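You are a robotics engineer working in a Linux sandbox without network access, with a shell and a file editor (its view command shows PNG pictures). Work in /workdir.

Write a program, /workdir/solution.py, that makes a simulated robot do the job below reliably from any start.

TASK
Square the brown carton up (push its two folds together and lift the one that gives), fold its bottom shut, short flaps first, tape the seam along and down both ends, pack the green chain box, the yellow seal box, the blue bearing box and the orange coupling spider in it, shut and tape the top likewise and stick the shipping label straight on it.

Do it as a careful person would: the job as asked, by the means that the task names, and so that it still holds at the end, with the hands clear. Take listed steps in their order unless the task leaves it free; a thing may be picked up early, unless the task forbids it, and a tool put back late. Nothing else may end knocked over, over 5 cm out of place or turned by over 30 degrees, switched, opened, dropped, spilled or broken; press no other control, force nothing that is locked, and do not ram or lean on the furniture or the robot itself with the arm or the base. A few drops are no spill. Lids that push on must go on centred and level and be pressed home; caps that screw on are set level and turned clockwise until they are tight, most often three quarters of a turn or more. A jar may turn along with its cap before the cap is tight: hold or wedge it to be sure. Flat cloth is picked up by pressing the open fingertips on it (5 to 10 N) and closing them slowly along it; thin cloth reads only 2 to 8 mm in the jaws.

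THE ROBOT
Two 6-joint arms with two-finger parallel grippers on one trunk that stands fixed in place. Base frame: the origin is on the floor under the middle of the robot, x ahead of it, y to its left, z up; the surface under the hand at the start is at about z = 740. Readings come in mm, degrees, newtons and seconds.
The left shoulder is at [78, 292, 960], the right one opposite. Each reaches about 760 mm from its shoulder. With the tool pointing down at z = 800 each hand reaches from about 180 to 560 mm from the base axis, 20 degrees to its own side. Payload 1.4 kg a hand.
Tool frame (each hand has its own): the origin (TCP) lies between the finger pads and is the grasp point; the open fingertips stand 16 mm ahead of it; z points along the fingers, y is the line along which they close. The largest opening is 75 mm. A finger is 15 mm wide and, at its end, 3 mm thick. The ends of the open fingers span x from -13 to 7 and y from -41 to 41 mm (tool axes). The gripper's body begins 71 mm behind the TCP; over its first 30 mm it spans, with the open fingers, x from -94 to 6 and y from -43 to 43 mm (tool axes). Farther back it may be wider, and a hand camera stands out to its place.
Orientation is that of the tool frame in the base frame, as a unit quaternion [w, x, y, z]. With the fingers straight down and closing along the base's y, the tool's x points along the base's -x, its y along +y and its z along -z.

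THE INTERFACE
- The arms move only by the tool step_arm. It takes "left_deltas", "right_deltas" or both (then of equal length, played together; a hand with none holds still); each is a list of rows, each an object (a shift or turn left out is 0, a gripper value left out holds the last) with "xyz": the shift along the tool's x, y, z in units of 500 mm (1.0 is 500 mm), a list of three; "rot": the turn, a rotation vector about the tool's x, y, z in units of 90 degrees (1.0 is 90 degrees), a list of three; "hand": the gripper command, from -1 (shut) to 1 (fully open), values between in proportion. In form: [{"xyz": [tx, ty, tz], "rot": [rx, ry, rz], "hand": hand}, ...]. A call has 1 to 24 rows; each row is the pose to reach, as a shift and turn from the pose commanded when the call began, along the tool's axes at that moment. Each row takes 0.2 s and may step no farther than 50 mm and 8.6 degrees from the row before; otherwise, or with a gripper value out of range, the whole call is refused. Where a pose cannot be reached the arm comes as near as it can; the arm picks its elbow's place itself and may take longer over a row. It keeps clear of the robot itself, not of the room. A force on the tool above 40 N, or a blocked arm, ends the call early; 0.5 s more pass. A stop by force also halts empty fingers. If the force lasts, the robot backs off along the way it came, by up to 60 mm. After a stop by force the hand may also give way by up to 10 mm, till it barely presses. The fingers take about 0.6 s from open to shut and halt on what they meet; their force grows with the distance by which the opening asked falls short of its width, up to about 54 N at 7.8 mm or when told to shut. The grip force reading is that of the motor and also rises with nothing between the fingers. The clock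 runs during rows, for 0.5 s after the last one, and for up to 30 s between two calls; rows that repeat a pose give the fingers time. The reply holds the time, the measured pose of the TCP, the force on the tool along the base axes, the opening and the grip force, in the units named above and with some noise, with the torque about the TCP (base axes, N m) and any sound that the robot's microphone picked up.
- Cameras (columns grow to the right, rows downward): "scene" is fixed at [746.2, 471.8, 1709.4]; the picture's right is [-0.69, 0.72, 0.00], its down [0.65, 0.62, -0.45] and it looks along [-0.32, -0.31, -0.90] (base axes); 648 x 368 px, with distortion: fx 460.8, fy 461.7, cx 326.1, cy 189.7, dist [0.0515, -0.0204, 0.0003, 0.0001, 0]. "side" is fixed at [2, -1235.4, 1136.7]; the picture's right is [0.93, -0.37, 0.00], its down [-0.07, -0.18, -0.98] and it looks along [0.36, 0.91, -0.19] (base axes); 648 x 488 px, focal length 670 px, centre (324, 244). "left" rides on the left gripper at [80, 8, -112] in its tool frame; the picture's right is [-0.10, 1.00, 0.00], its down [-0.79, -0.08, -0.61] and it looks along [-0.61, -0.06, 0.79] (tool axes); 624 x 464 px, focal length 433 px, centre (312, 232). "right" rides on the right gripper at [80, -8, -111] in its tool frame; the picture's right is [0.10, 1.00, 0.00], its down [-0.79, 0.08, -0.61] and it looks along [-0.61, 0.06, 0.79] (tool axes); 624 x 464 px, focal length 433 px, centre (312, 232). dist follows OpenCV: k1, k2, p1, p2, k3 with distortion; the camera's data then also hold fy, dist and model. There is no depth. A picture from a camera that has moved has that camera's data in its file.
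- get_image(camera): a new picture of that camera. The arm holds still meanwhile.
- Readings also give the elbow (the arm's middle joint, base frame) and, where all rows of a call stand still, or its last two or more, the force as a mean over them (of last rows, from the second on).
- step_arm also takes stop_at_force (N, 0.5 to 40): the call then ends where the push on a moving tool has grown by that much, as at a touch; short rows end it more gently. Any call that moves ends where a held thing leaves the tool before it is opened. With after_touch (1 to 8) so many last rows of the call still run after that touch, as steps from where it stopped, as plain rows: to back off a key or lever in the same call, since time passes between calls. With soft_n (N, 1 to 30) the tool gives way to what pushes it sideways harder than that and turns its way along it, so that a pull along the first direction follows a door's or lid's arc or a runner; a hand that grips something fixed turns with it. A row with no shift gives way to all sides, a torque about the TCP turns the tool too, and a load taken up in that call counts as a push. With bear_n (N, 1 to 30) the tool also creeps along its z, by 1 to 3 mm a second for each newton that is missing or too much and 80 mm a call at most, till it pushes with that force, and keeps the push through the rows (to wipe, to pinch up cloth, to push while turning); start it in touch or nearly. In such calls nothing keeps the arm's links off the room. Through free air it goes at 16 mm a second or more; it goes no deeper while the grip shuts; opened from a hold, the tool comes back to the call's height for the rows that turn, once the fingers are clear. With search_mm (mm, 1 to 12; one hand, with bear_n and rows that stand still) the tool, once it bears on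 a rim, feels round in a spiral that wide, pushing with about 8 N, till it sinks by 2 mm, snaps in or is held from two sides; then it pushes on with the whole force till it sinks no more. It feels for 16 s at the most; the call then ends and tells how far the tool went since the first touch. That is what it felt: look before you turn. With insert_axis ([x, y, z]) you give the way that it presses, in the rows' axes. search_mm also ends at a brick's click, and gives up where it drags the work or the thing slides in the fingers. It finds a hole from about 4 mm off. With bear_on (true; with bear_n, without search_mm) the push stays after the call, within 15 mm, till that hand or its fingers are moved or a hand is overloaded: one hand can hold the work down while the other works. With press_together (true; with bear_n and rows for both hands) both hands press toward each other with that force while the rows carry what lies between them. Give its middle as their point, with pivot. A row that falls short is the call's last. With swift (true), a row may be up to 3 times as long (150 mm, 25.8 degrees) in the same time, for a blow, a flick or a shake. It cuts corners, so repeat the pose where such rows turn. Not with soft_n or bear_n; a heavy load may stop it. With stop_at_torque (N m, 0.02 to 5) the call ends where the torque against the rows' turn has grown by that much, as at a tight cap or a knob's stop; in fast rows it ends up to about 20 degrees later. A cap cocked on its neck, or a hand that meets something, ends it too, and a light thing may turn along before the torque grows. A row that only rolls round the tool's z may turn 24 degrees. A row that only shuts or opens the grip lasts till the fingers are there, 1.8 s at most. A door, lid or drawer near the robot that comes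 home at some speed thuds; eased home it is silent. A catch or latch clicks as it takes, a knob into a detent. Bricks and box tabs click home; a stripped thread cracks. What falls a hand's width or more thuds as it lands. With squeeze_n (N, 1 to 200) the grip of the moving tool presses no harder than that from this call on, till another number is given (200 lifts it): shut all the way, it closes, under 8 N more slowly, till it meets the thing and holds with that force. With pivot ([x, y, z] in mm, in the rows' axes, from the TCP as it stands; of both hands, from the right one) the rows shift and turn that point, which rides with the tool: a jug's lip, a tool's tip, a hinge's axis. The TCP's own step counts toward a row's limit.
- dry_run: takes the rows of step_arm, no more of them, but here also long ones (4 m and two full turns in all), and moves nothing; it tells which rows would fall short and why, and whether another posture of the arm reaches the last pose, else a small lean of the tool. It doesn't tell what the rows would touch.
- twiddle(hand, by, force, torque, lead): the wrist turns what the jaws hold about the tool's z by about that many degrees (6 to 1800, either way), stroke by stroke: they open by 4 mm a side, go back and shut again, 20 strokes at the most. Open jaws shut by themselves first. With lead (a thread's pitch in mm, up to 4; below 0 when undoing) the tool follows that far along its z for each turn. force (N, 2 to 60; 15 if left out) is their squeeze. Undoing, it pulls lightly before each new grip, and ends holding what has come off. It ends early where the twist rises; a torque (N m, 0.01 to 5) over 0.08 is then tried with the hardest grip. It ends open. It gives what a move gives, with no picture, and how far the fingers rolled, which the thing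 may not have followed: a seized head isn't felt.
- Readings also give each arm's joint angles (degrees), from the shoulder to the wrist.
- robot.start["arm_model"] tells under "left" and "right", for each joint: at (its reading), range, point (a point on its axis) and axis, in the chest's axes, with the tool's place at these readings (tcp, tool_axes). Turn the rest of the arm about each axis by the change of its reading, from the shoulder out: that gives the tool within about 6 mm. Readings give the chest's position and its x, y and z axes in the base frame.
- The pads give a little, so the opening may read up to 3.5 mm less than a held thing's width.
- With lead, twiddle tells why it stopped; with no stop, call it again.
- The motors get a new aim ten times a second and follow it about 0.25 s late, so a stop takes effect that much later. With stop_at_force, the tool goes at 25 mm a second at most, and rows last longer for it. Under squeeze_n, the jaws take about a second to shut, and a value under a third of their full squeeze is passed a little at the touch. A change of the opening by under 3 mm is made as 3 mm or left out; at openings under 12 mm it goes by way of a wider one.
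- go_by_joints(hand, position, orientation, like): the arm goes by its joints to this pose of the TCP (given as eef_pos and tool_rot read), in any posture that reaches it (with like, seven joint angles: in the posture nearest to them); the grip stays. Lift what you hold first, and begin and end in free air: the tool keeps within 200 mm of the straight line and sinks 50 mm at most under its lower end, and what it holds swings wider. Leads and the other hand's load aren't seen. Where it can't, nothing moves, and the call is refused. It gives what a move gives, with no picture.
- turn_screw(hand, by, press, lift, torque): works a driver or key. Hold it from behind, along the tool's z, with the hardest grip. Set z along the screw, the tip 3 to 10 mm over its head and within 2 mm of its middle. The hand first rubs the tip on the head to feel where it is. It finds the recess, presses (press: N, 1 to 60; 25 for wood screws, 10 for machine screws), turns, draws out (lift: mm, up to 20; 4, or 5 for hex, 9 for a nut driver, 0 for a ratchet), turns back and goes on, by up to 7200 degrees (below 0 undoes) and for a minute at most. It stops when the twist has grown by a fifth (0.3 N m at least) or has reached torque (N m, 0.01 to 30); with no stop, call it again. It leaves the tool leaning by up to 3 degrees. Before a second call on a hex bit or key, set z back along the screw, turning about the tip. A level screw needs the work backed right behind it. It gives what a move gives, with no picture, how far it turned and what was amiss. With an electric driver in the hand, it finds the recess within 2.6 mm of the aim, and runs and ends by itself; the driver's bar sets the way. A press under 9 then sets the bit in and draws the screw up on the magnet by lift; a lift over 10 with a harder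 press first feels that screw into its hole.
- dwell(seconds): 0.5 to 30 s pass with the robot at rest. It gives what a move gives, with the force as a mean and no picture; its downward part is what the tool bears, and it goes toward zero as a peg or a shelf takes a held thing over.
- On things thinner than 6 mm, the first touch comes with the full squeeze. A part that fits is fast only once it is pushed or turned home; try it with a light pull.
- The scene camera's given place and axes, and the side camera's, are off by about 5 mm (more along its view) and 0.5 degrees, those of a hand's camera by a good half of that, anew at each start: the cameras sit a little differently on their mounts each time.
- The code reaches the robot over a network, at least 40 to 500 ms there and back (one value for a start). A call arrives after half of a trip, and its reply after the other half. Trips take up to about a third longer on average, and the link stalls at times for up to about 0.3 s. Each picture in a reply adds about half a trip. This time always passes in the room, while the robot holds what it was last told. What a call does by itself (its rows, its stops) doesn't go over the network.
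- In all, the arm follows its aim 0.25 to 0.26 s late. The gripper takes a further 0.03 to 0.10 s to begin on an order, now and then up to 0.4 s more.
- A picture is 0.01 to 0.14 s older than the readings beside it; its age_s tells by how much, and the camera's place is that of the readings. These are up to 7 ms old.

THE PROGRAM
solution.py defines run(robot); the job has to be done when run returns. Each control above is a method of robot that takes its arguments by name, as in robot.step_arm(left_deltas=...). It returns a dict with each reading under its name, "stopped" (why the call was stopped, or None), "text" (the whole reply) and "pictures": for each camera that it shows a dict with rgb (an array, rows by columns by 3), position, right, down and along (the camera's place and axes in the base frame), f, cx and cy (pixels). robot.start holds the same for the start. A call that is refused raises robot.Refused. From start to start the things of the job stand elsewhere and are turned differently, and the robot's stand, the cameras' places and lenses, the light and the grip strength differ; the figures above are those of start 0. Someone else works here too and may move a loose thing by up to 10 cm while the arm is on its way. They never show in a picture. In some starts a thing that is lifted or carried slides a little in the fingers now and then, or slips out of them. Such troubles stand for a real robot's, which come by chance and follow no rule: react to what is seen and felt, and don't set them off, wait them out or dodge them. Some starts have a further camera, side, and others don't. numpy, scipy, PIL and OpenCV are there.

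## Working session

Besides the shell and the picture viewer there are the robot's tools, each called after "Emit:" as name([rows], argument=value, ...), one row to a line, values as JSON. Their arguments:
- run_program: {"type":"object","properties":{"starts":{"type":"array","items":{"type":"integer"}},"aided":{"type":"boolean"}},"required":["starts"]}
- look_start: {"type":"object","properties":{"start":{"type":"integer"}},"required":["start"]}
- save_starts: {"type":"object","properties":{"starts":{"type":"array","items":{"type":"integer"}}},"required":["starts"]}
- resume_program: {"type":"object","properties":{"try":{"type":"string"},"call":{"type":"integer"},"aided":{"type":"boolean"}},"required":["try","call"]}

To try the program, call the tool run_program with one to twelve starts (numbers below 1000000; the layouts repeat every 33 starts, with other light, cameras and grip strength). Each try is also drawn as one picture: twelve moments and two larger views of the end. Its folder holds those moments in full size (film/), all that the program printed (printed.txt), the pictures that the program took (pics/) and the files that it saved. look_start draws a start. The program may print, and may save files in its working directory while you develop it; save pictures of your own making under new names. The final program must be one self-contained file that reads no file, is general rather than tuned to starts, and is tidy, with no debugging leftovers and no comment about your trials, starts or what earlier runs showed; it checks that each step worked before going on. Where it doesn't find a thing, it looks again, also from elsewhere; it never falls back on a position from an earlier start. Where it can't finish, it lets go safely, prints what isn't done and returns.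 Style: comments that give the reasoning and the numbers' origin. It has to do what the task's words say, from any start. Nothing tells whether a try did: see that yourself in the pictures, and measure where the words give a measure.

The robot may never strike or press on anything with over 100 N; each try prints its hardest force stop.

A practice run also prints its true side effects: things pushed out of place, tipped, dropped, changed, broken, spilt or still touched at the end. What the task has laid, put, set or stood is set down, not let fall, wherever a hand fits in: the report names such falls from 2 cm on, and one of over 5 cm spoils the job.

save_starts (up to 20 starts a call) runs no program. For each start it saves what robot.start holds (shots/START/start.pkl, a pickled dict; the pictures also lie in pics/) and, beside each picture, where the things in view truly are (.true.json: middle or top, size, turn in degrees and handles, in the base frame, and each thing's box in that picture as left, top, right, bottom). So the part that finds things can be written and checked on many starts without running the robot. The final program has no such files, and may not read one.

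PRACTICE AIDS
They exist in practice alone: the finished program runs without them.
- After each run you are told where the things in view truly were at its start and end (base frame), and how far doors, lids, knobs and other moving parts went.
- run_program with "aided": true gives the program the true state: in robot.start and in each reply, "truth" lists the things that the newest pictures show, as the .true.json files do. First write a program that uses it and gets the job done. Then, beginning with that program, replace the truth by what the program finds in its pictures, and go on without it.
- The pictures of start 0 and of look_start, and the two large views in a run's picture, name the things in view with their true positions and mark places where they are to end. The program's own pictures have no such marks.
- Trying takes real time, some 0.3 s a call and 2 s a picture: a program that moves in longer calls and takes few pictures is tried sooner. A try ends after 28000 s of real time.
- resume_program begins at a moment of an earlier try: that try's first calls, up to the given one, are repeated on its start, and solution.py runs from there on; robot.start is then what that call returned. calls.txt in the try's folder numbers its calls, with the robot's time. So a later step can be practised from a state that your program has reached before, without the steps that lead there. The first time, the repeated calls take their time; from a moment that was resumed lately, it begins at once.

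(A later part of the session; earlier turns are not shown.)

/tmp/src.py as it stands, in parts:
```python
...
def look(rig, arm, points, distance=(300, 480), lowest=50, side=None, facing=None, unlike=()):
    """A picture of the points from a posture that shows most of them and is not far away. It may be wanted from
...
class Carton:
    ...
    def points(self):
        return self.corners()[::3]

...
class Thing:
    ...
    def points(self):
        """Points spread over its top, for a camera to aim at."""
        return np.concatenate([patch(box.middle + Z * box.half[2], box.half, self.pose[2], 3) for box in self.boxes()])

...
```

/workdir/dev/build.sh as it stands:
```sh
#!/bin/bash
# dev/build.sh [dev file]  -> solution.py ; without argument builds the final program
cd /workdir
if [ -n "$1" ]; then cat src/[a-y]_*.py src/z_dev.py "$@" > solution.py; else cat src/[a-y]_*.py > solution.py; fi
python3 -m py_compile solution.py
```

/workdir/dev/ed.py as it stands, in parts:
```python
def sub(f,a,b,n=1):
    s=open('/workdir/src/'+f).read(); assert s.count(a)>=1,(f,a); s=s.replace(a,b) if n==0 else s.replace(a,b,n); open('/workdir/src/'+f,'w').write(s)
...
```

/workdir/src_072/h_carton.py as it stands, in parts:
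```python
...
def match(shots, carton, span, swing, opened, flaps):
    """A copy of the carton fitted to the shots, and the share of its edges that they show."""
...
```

```bash
cd /workdir && cat src/h_carton.py
```

```text
# ------------------------------------------------------- squaring and turning

SEAM = 160.0     # the seam's heading for taping: the one at which the right wrist reaches the whole stroke


def match(shots, carton, span, swing, opened, flaps):
    """A copy of the carton fitted to the shots, and the share of its edges that they show."""
    seen = carton.moved(carton.pose)
    for shot in shots:
        shot.wobble[:] = 0
    search(shots, seen, span, range(-swing, swing + 1, 3), 3 + span / 70, 12)
    unknowns = [(seen.pose, vec(8, 8, 4)), (seen.opened, opened), (seen.flaps, flaps)]
    unknowns += [(shot.wobble, WOBBLE) for shot in shots]
    share = fit(shots, seen, unknowns, (16, 12, 8, 5, 3, 3))
    for k in np.flatnonzero(np.broadcast_to(flaps, 8) > 10):
        sweep(shots, seen, seen.flaps, k, np.arange(0, 110, 2.5))
        share = fit(shots, seen, unknowns, (5, 3))
    return share, seen


def watch(rig, carton, opened=0.0, flaps=0.0, otherwise=()):
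    """Measure the carton's pose with the free hands' cameras, and with it its squareness and flaps, given these
    spreads. If it is not seen at once, it is sought farther afield, and also lying as one of `otherwise`."""
    for span, swing, distance in ((24, 9, (300, 430)), (130, 36, (380, 500)), (220, 90, (420, 560))):
        shots = [look(rig, arm, carton.points(), distance, 40) for arm in rig.arms if not len(arm.load)]
        share, seen = max((match(shots, guess, span, swing, opened, flaps) for guess in [carton, *otherwise * (span > 24)]),
                          key=lambda found: found[0])
        if share > 0.55:
            vars(carton).update(vars(seen))
            return shots
    raise Trouble('the carton is not seen as it should be')


def roomiest(rig, carton, options):
    """The hands' ways with the most room, each hand's taken from any of the options, and that room.
    15 degrees or mm are as good as more, and then the earlier option wins."""
    def room(ways):
        return min(15, *rig.room(ways, [carton]))

    own = [sorted(({arm: ways[arm]} for ways in options), key=room, reverse=True)[:3] for arm in options[0]]
    best = max(({**a, **b} for a in own[0] for b in own[-1]) if len(own) > 1 else own[0], key=room)
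    return best, room(best)


def best_ways(rig, carton, options):
    ways, room = roomiest(rig, carton, options)
    if room < -2:
        raise Trouble('there is no room to work on the carton')
    return ways


def bring(rig, aims):
    """Bring both hands to their aims through free air, in whichever order is free."""
    order = sorted(aims, key=lambda arm: rig.clearance(rig.other(arm), rig.other(arm).q,
                                                       partner=arm.ik(aims[arm].p, aims[arm].R)[0]), reverse=True)
    first, second = order[0], rig.other(order[0])
    if second not in aims or rig.clearance(second, second.q, partner=first.ik(aims[first].p, aims[first].R)[0]) < 15:
        rig.go(second, REST)
    for arm in order:
        rig.go(arm, aims[arm])


def part(ways, first, last=None):
    """One aim of each hand's way, or a stretch of them."""
    return {arm: way[first] if last is None else way[first:last] for arm, way in ways.items()}


def on_bench(point, R, height):
    """Where the shut fingertips are when their lowest corner is so high above the bench at this point."""
    return vec(*point[:2], TABLE + height + np.abs(R[2, :2]) @ (6, 3))


def touch_bench(rig):
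    """Lower both hands till each feels the bench: the calibration leaves its height uncertain by some 6 mm."""
    rig.shift({arm: -3 * Z for arm in rig.arms}, 3, hold=1)
    free = {arm: arm.force[2] for arm in rig.arms}
    for _ in range(8):
        shifts = {arm: -2.5 * Z for arm in rig.arms if arm.force[2] < free[arm] + 3}
        if shifts:
            rig.shift(shifts, 2.5, hold=1)


def sliding(rig, carton, goal, across, pitch):
    """Ways to slide the flat or the shut carton between the fingertips, set on it along the heading `across`."""
    lengthwise, ways = abs(wrap(across - carton.pose[2], 180)) < 45, {}
    if carton.opened[0] < 45:
        half, level, roll, force = (LONG + SHORT) / 2 if lengthwise else HINGE[LONG] + FLAP, 1, 22, 3
    else:
        half, level, roll, force = SHORT / 2 + BOARD + 3, 62, 32, 6
    for arm in rig.arms:
        def aim(share, off, height, push=0):
            pose = carton.pose + (goal - carton.pose) * share
            line = across + pose[2] - carton.pose[2]
            out, R = heading(line) * arm.side, tool(line + 90, -pitch, roll * arm.side)
            return at_tip(on_bench(pose[:2] + out[:2] * (half + off), R, level + height), R, 0, -out * push)

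        ways[arm] = ([aim(0, 16, 50), aim(0, 16, 11), aim(0, 14, 0), aim(0, 0, 0, force)]
                     + [aim(share, 0, 0, force) for share in np.linspace(0, 1, 7)[1:]] + [aim(1, 14, 1), aim(1, 20, 70)])
    return ways


def skim(rig, aims):
    """Trim both hands so that at these aims they are just off the bench: fingertips pushed along it dig in."""
    touch_bench(rig)
    floors = {arm: arm.tip[2] for arm in aims}
    for arm, aim in aims.items():
        rig.correct(arm, Z * (floors[arm] + 1 - aim.tip[2]))
    for _ in range(5):
        low = [arm for arm in aims if arm.tip[2] < floors[arm] + 1.3]
        for arm in low:
            rig.correct(arm, Z)
        if low:
            rig.move(aims, 6)


def slide(rig, carton, goal, *headings):
    """Slide the flat or the shut carton to a pose, held along the first of these headings that has room."""
    choices = [[sliding(rig, carton, goal, across, pitch) for pitch in (0, 12, -12, 24, -24, 36, 46)] for across in headings]
    ways = best_ways(rig, carton, max(choices, key=lambda options: min(4, roomiest(rig, carton, options)[1])))
    bring(rig, part(ways, 0))
    rig.move(part(ways, 1), 15)
    rig.settle(part(ways, 1))
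    if carton.opened[0] < 45:
        skim(rig, part(ways, 2))
    if rig.move(part(ways, 2, 4), 6, hold=1) and max(arm.force[2] for arm in ways) < 14 and rig.move(part(ways, 4, -2), 14, hold=1):
        rig.move(part(ways, -2, 99), 12)
        carton.pose = goal
    else:
        rig.relax(*ways)
        rig.shift({arm: 70 * Z + unit((arm.tip - carton.middle) * (1, 1, 0)) * 20 for arm in ways}, 10)
    watch(rig, carton)


def flat_goals(rig, carton):
    """Where the flat carton goes, step by step: it is turned by 45 degrees at a time, and only where its corners
    (219 mm from its middle) miss the card (420 mm behind the bench's edge)."""
    spot, yaw = rig.bench.spot, -90 + wrap(carton.pose[2] + 90)
    turning = vec(np.clip(420, rig.bench.front + 80, rig.bench.front + 188), spot[1] + 40)
    return [vec(*turning, angle) for angle in (yaw, (yaw - 90) / 2)] * int(abs(yaw + 90) > 40) + [vec(spot[0], spot[1] + 40, -90)]


def clear_the_way(rig, carton):
    """Move the gun and the goods out of the reach of the carton and of the hands that work on it."""
    spot = rig.bench.spot
    keep_off = [Box(spot + (-20, 40, 0), (175, 305, 100))]
    poses = [carton.pose] + flat_goals(rig, carton)
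    for a, b in zip(poses, poses[1:]):
        for pose in np.linspace(a, a + (b - a) * (1, 1, 0) + (0, 0, wrap(b[2] - a[2])), 4):
            keep_off.append(Box((*pose[:2], TABLE), (245 if len(poses) == 2 else 205, 145 if len(poses) == 2 else 190, 100), turn(Z * pose[2])))
    gun, goods = rig.gun, [thing for thing in rig.things if thing.name in GOODS]
    if in_the_way(gun, keep_off):
        set_aside(rig, rig.right, gun, carrying_grasps(), keep_off, [TAPING_GRASP], carrying_grasps()[:8])
    rig.go(rig.right, REST, 75)
    for good in sorted(goods, key=lambda good: norm(good.point() - rig.left.base)):
        if in_the_way(good, keep_off):
            set_aside(rig, rig.left, good, good_grasps(good), keep_off, good_grasps(good, [15], [0]),
                      good_grasps(good, [-30, -15, 0], [0]))


def slide_flat(rig, carton):
    """Bring the flat carton to the work spot, its folds to the sides and its bottom flaps toward the robot."""
    watch(rig, carton)
    for _ in range(6):
        goals = flat_goals(rig, carton)
        goal = goals[0] if len(goals) == 1 or norm(goals[0][:2] - carton.pose[:2]) > 30 else goals[1]
        spin = wrap(goal[2] - carton.pose[2])
        if len(goals) == 1 and norm(goal[:2] - carton.pose[:2]) < 18 and abs(spin) < 6:
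            return
        spin = np.clip(spin, -50, 50)
        across = 90 + wrap(carton.pose[2] + spin / 2, 90) - spin / 2
        slide(rig, carton, vec(*goal[:2], carton.pose[2] + spin), across, across - 90 * np.sign(across + spin / 2 - 90))
    raise Trouble('the flat carton could not be slid to the work spot')
```

```bash
cd /workdir && cat src/z_dev.py && cat dev/sum.sh && cat src/o_job.py
```

```text
import pickle,os,io,time,traceback
np.set_printoptions(precision=1,suppress=True,linewidth=200)
LOG=open('log.txt','w'); T0=time.time()
def P(*a): print(*a,file=LOG,flush=True)
class Counted:
    def __init__(s,r,n=0): s._r=r; s.n=n; s.start=r.start; s.Refused=r.Refused; s.truth={t['name']:t for t in r.start.get('truth',[])}; s.fresh=dict(s.truth); s.t=r.start.get('time_s',0)
    def __getattr__(s,k):
        f=getattr(s._r,k)
        def g(**a):
            s.n+=1; r=f(**a); T={t['name']:t for t in r.get('truth',[])}
            if k!='get_image' and 'left_eef_pos' in r:
                s.t=r['time_s']
                ex={k_[:40]:v for k_,v in r.items() if not k_.startswith(('left_','right_','chest','left joints','right joints','hardest','stops so')) and k_ not in('arm_model','time_s','text','pictures','truth','stopped')}
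                who='/'.join(fr.name for fr in traceback.extract_stack()[:-1] if fr.name not in('run','play','g','<module>','<listcomp>') and 'solution' in fr.filename)[-60:]
                with open('trace.txt','a') as f_: print(s.n,round(r['time_s']),who,*[f"{h[0].upper()}{np.round(r[h+'_eef_pos']).astype(int)} F{np.round(r[h+'_force']).astype(int)} g{r[h+'_grip_width']:.0f}" for h in('left','right')],r.get('stopped') or '',ex or '',file=f_)
                if r.get('stopped') or (ex and not(list(ex)==['heard'] and set(ex['heard'].split(', '))<={'rip','snap'})): P(' !',s.n,who[-40:],(r.get('stopped') or '')[:70],str(ex or '')[:130])
            s.truth.update(T); s.fresh=dict(s.fresh,**T) if k=='get_image' else T
            return r
        return g
class Pk(pickle.Pickler):
    def persistent_id(s,o):
        if isinstance(o,Counted): return 'ROBOT'
        if isinstance(o,type) and o.__name__ in('Rig','Arm','Box','Thing','Carton','Bench','Grasp','Aim','Shot','Pinched') : return o.__name__
def dump(o,f):
    with open(f,'wb') as f: Pk(f).dump(o)
def load(f,robot=None):
    u=pickle.Unpickler(open(f,'rb')); u.persistent_load=lambda k: robot if k=='ROBOT' else globals()[k]; return u.load()
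def mark(rig,name):
    rig.wait(0.5); rep,rig.reply=rig.reply,{}; dump((rig.robot.n,rig,rig.robot.truth),name+'.pkl'); rig.reply=rep
    P('MARK',name,rig.robot.n,'t=%.0f real=%.0f'%(rig.robot.t,time.time()-T0))
_snap=snap
def snap(rig,arm):
    s=_snap(rig,arm)
    with open('shots.pkl','ab') as f: pickle.dump((rig.robot.n,arm.name,s.reading,cv2.imencode('.jpg',s.rgb,[1,97])[1],s.hiding),f)
    return s
def spy(name,show):
    f=globals()[name]
    def g(*a,**k):
        r=f(*a,**k); P('  ',name,a[0].robot.n if isinstance(a[0],Rig) else '',show(r,*a,**k)); return r
    globals()[name]=g
def tr(rig,name):
    t=rig.robot.truth.get({'tape gun':'red tape gun','label feeder':'shipping label'}.get(name,name)); 
    return (np.round(t.get('centre',t.get('top'))).astype(int).tolist(),t['yaw']) if t else ''
def angles(rig):
    return ' '.join(''.join(w[0] for w in n.split()[2:])+f"={t['now']:.0f}" for n,t in sorted(rig.robot.truth.items()) if 'now' in t and 'carton' in n and (abs(t['now'])>2.5) and ('flap' in n or 'left wall' in n))
_fit=fit; SHARE=[0]
def fit(*a,**k): SHARE[0]=_fit(*a,**k); return SHARE[0]
spy('sight',lambda r,rig,t,s:f'{t.name[:6]} {r} {SHARE[0]:.2f} {t.pose} {tr(rig,t.name)}')
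spy('pick',lambda r,rig,a,t,g:f'{t.name[:6]} {r} g{a.opening:.0f}')
spy('put',lambda r,rig,a,p:f'{p}')
spy('watch',lambda r,rig,c,*a,**k:f'{SHARE[0]:.2f} {c.pose} op{c.opened} {np.round(c.flaps).astype(int) if c.flaps.any() else ""} | {angles(rig)}')
FROM=None; UNTIL=None
def run(robot):
    r=Counted(robot)
    try:
        if FROM:
            r.n,rig,T=load('/workdir/runs/'+FROM+'.pkl',r); r.truth=dict(T,**r.truth); rig.reply={}
            for a in rig.arms: a.adrift=getattr(a,'adrift',True)
        else: rig=Rig(r)
        main(rig)
    except Exception:
        P(traceback.format_exc()[-700:])
        try: mark(rig,'crash')
        except Exception: pass
def steps(rig,*L):
    for f in L:
        f(rig,*rig.things[-1:]); mark(rig,f.__name__)
def verbose(show):
    """log a line after every play()"""
    f=Rig.play
    def g(rig,*a,**k):
        r=f(rig,*a,**k); who=[fr.name for fr in traceback.extract_stack()[:-1] if 'solution' in fr.filename and fr.name not in('move','g','shift','grip')][-1]
        if who not in('go',): P('   ',rig.robot.n,who,show(rig))
        return r
    Rig.play=g
def peek(rig,cam='scene'):
    rig.robot.get_image(camera=cam); c=rig.robot.truth.get('brown carton',{}); return f"{np.round(c.get('centre',0)).astype(int)} {angles(rig)}"
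def gunlog():
    f=Stroke.roll
    def roll(s,*a,**k):
        rig=s.rig; n=len(rig.heard); e=f(s,*a,**k); r=s.held.point(ROLLER)-s.carton.middle-Z*(HINGE[LONG]+BOARD)
        P('     roll',rig.robot.n,np.round(a[-1]).astype(int).tolist(),np.round([r@s.along,r@heading(s.seam-90),r[2]]).astype(int).tolist(),round(e),*rig.heard[n:])
        return e
    Stroke.roll=roll
_measure=InHand.measure
def measure(s,rig,*a):
    r=_measure(s,rig,*a); P('   measure',rig.robot.n,r,'%.2f'%SHARE[0],s.slip); return r
InHand.measure=measure
spy('bare_stretches',lambda r,*a:r)
#!/bin/bash
# short summary of the last run (or run $1): steps reached, prints, stops, end
n=${1:-$(basename $(ls -d /workdir/runs/* | tail -1) | cut -c1-3)}
for d in /workdir/runs/${n}_*; do echo "== $(basename $d) $(grep MARK $d/log.txt | awk '{printf "%s:%s ",$2,$3}') $(grep MARK $d/log.txt | tail -1 | cut -d' ' -f4-)"; grep '^ !\|PRINT\|DONE\|Error\|Trouble\|Slipped\|Refused\|bare_str.*\[.[a-z]' $d/log.txt | grep -v 'held thing left' | sed 's/main\///g; s/attempt\///; s/stopped in row//; s/the force on the tool passed its limit/F/; s/{.*//' | cut -c1-${2:-140} | tail -${3:-12}; done


# ------------------------------------------------------------------- the job

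def put_gun_back(rig, carton):
    """Return the gun to where it first lay, or as near to it as the carton leaves room."""
    arm, gun = rig.right, rig.gun
    rig.go(rig.left, REST)
    grasps = carrying_grasps()
    homes = gun.home + vec(*((x, y, 0) for y in (0, -15, -30) for x in (0, -15, 15)))
    rooms = np.array([np.minimum(ease(rig, arm, gun, homes, grasp), 6) for grasp in grasps])
    best = rooms.max(0).argmax()
    grasps = [grasp for grasp, room in zip(grasps, rooms[:, best]) if room > rooms.max() - 4]
    for _ in range(6):
        find(rig, arm, gun)
        if norm(gun.pose[:2] - gun.home[:2]) < 40 and abs(wrap(gun.pose[2] - gun.home[2])) < 15:
            return
        both = usable(rig, arm, gun, grasps)
        if not both:
            set_aside(rig, arm, gun, carrying_grasps(), [], grasps)
        elif pick(rig, arm, gun, both[0]):
            put(rig, arm, homes[best])
    raise Trouble('the tape gun could not be put back')


def closing(end):
    return [(f'turn the carton for its {end} short flaps', lambda rig, carton: turn_to(rig, carton, 90)),
            (f'fold the {end} short flaps', fold_short_flaps),
            (f'turn the carton for its {end} long flaps', lambda rig, carton: turn_to(rig, carton, SEAM)),
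            (f'fold the {end} long flaps', fold_long_flaps),
            (f'tape the {end} seam', tape_seam)]


JOB = [('clear the work spot', clear_the_way),
       ('slide the flat carton to it', slide_flat),
       ('square the carton up', square_up),
       ('stand it bottom up', lambda rig, carton: stand(rig, carton, 1)),
       *closing('bottom'),
       ('stand it on its bottom', lambda rig, carton: stand(rig, carton, -1)),
       ('pack the goods', pack),
       *closing('top'),
       ('turn the carton for the label', turn_for_label),
       ('stick the label on', stick_label),
       ('put the tape gun back', put_gun_back)]


def withdraw(rig):
    """Lift both hands off the work, set down what they carry where it was taken, and bring them to rest."""
    rig.relax(*rig.arms)
    for arm in rig.arms:
        try:
            rig.shift({arm: Z * np.clip(RIM + 40 - arm.tip[2], 0, 160)}, 12)
            if arm.held:
                put(rig, arm, arm.held.pose.copy())
        except Trouble as trouble:
            print(f'While letting go: {trouble}.')
    for arm in rig.arms:
        try:
            rig.go(arm, REST)
        except Trouble as trouble:
            print(f'While letting go: {trouble}.')


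def take_stock(rig, carton):
    """Look at everything anew."""
    shots = [shot for arm in rig.arms if not len(arm.load) for shot in overview(rig, arm)]
    for thing in rig.things[1:]:
        thing.locate(shots, BENCH, vacant(rig, BENCH, thing) & (norm(BENCH.xy - thing.pose[:2]) < 150))
    loose = (carton.axes[2, 2] ** 2 > 0.5) * (carton.flaps != 90)
    watch(rig, carton, opened=3, flaps=upper_flaps(carton, 12, 12) * loose)


def attempt(rig, step):
    """Do a step. Each one starts from what is seen, so after trouble it can be begun anew."""
    for tries_left in (2, 1, 0):
        try:
            if tries_left < 2:
                withdraw(rig)
                take_stock(rig, rig.carton)
            return step(rig, rig.carton)
        except Trouble as trouble:
            if not tries_left:
                raise
            print(f'Trying again: {trouble}.')


def run(robot):
    rig, to_do = Rig(robot), list(JOB)
    try:
        survey(rig)
        while to_do:
            attempt(rig, to_do[0][1])
            to_do.pop(0)
    except (Trouble, robot.Refused) as trouble:
        print(f'Stopped: {trouble}. Not done: ' + '; '.join(name for name, _ in to_do) + '.')
    withdraw(rig)
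    for doubt in rig.doubts:
        print(f'Not confirmed: {doubt}.')
```

```bash
cd /workdir && cat dev/ed.py && python3 - <<'E'
import sys; sys.path.insert(0,'dev')
from ed import *
sub('src/h_carton.py','''    for span, swing, distance in ((24, 9, (300, 430)), (130, 36, (380, 500)), (220, 90, (420, 560))):
        shots = [look(rig, arm, carton.points(), distance, 40) for arm in rig.arms if not len(arm.load)]
        share, seen = max((match(shots, guess, span, swing, opened, flaps) for guess in [carton, *otherwise * (span > 24)]),
                          key=lambda found: found[0])
        if share > 0.55:
            vars(carton).update(vars(seen))
            return shots
    raise''','''    fits = []
    for span, swing, distance, enough in ((24, 9, (300, 430), 0.55), (130, 36, (380, 500), 0.55), (220, 90, (420, 560), 0.45)):
        shots = [look(rig, arm, carton.points(), distance, 40) for arm in rig.arms if not len(arm.load)]
        fits += [match(shots, guess, span, swing, opened, flaps) for guess in [carton, *otherwise * (span > 24)]]
        share, seen = max(fits, key=lambda found: found[0])
        if share > enough:
            vars(carton).update(vars(seen))
            return shots
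    raise''')
E
dev/build.sh dev/all.py && grep -n "watch(" src/*.py
```

```text
def sub(f,a,b,n=1):
    s=open('/workdir/src/'+f).read(); assert s.count(a)>=1,(f,a); s=s.replace(a,b) if n==0 else s.replace(a,b,n); open('/workdir/src/'+f,'w').write(s)
def cut(f,a,b,new):
    """replace from the start of a up to the start of b (b None: the end)"""
    s=open('/workdir/src/'+f).read(); i=s.index(a); j=len(s) if b is None else s.index(b,i); open('/workdir/src/'+f,'w').write(s[:i]+new+s[j:])
src/h_carton.py:23:def watch(rig, carton, opened=0.0, flaps=0.0, otherwise=()):
src/h_carton.py:133:    watch(rig, carton)
src/h_carton.py:164:    watch(rig, carton)
src/i_square.py:98:            watch(rig, carton, opened=8)
src/i_square.py:103:        watch(rig, carton, opened=6)
src/j_tip.py:54:    watch(rig, carton, opened=3, flaps=3 * (carton.flaps < 45), otherwise=[before])
src/k_flaps.py:37:        watch(rig, carton, opened=3, flaps=upper_flaps(carton, 3, 0))
src/k_flaps.py:89:        watch(rig, carton, opened=3, flaps=upper_flaps(carton, 3, 12))
src/k_flaps.py:148:        watch(rig, carton, opened=3, flaps=upper_flaps(carton, 12, 0))
src/l_tape.py:243:        watch(rig, carton)
src/l_tape.py:248:            watch(rig, carton, flaps=12 * longs)
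src/m_pack.py:42:            watch(rig, carton, flaps=upper_flaps(carton, 3, 3))
src/o_job.py:70:    watch(rig, carton, opened=3, flaps=upper_flaps(carton, 12, 12) * loose)Traceback (most recent call last):
  File "<stdin>", line 3, in <module>
  File "/workdir/dev/ed.py", line 2, in sub
    s=open('/workdir/src/'+f).read(); assert s.count(a)>=1,(f,a); s=s.replace(a,b) if n==0 else s.replace(a,b,n); open('/workdir/src/'+f,'w').write(s)
      ~~~~^^^^^^^^^^^^^^^^^^^
FileNotFoundError: [Errno 2] No such file or directory: '/workdir/src/src/h_carton.py'
```

```bash
cd /workdir && python3 - <<'E'
import sys; sys.path.insert(0,'dev')
from ed import *
sub('h_carton.py','''    for span, swing, distance in ((24, 9, (300, 430)), (130, 36, (380, 500)), (220, 90, (420, 560))):
        shots = [look(rig, arm, carton.points(), distance, 40) for arm in rig.arms if not len(arm.load)]
        share, seen = max((match(shots, guess, span, swing, opened, flaps) for guess in [carton, *otherwise * (span > 24)]),
                          key=lambda found: found[0])
        if share > 0.55:
            vars(carton).update(vars(seen))
            return shots
    raise''','''    fits = []
    for span, swing, distance, enough in ((24, 9, (300, 430), 0.55), (130, 36, (380, 500), 0.55), (220, 90, (420, 560), 0.45)):
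        shots = [look(rig, arm, carton.points(), distance, 40) for arm in rig.arms if not len(arm.load)]
        fits += [match(shots, guess, span, swing, opened, flaps) for guess in [carton, *otherwise * (span > 24)]]
        share, seen = max(fits, key=lambda found: found[0])
        if share > enough:
            vars(carton).update(vars(seen))
            return
    raise''')
E
dev/build.sh dev/all.py && echo built
```

```text
built
```

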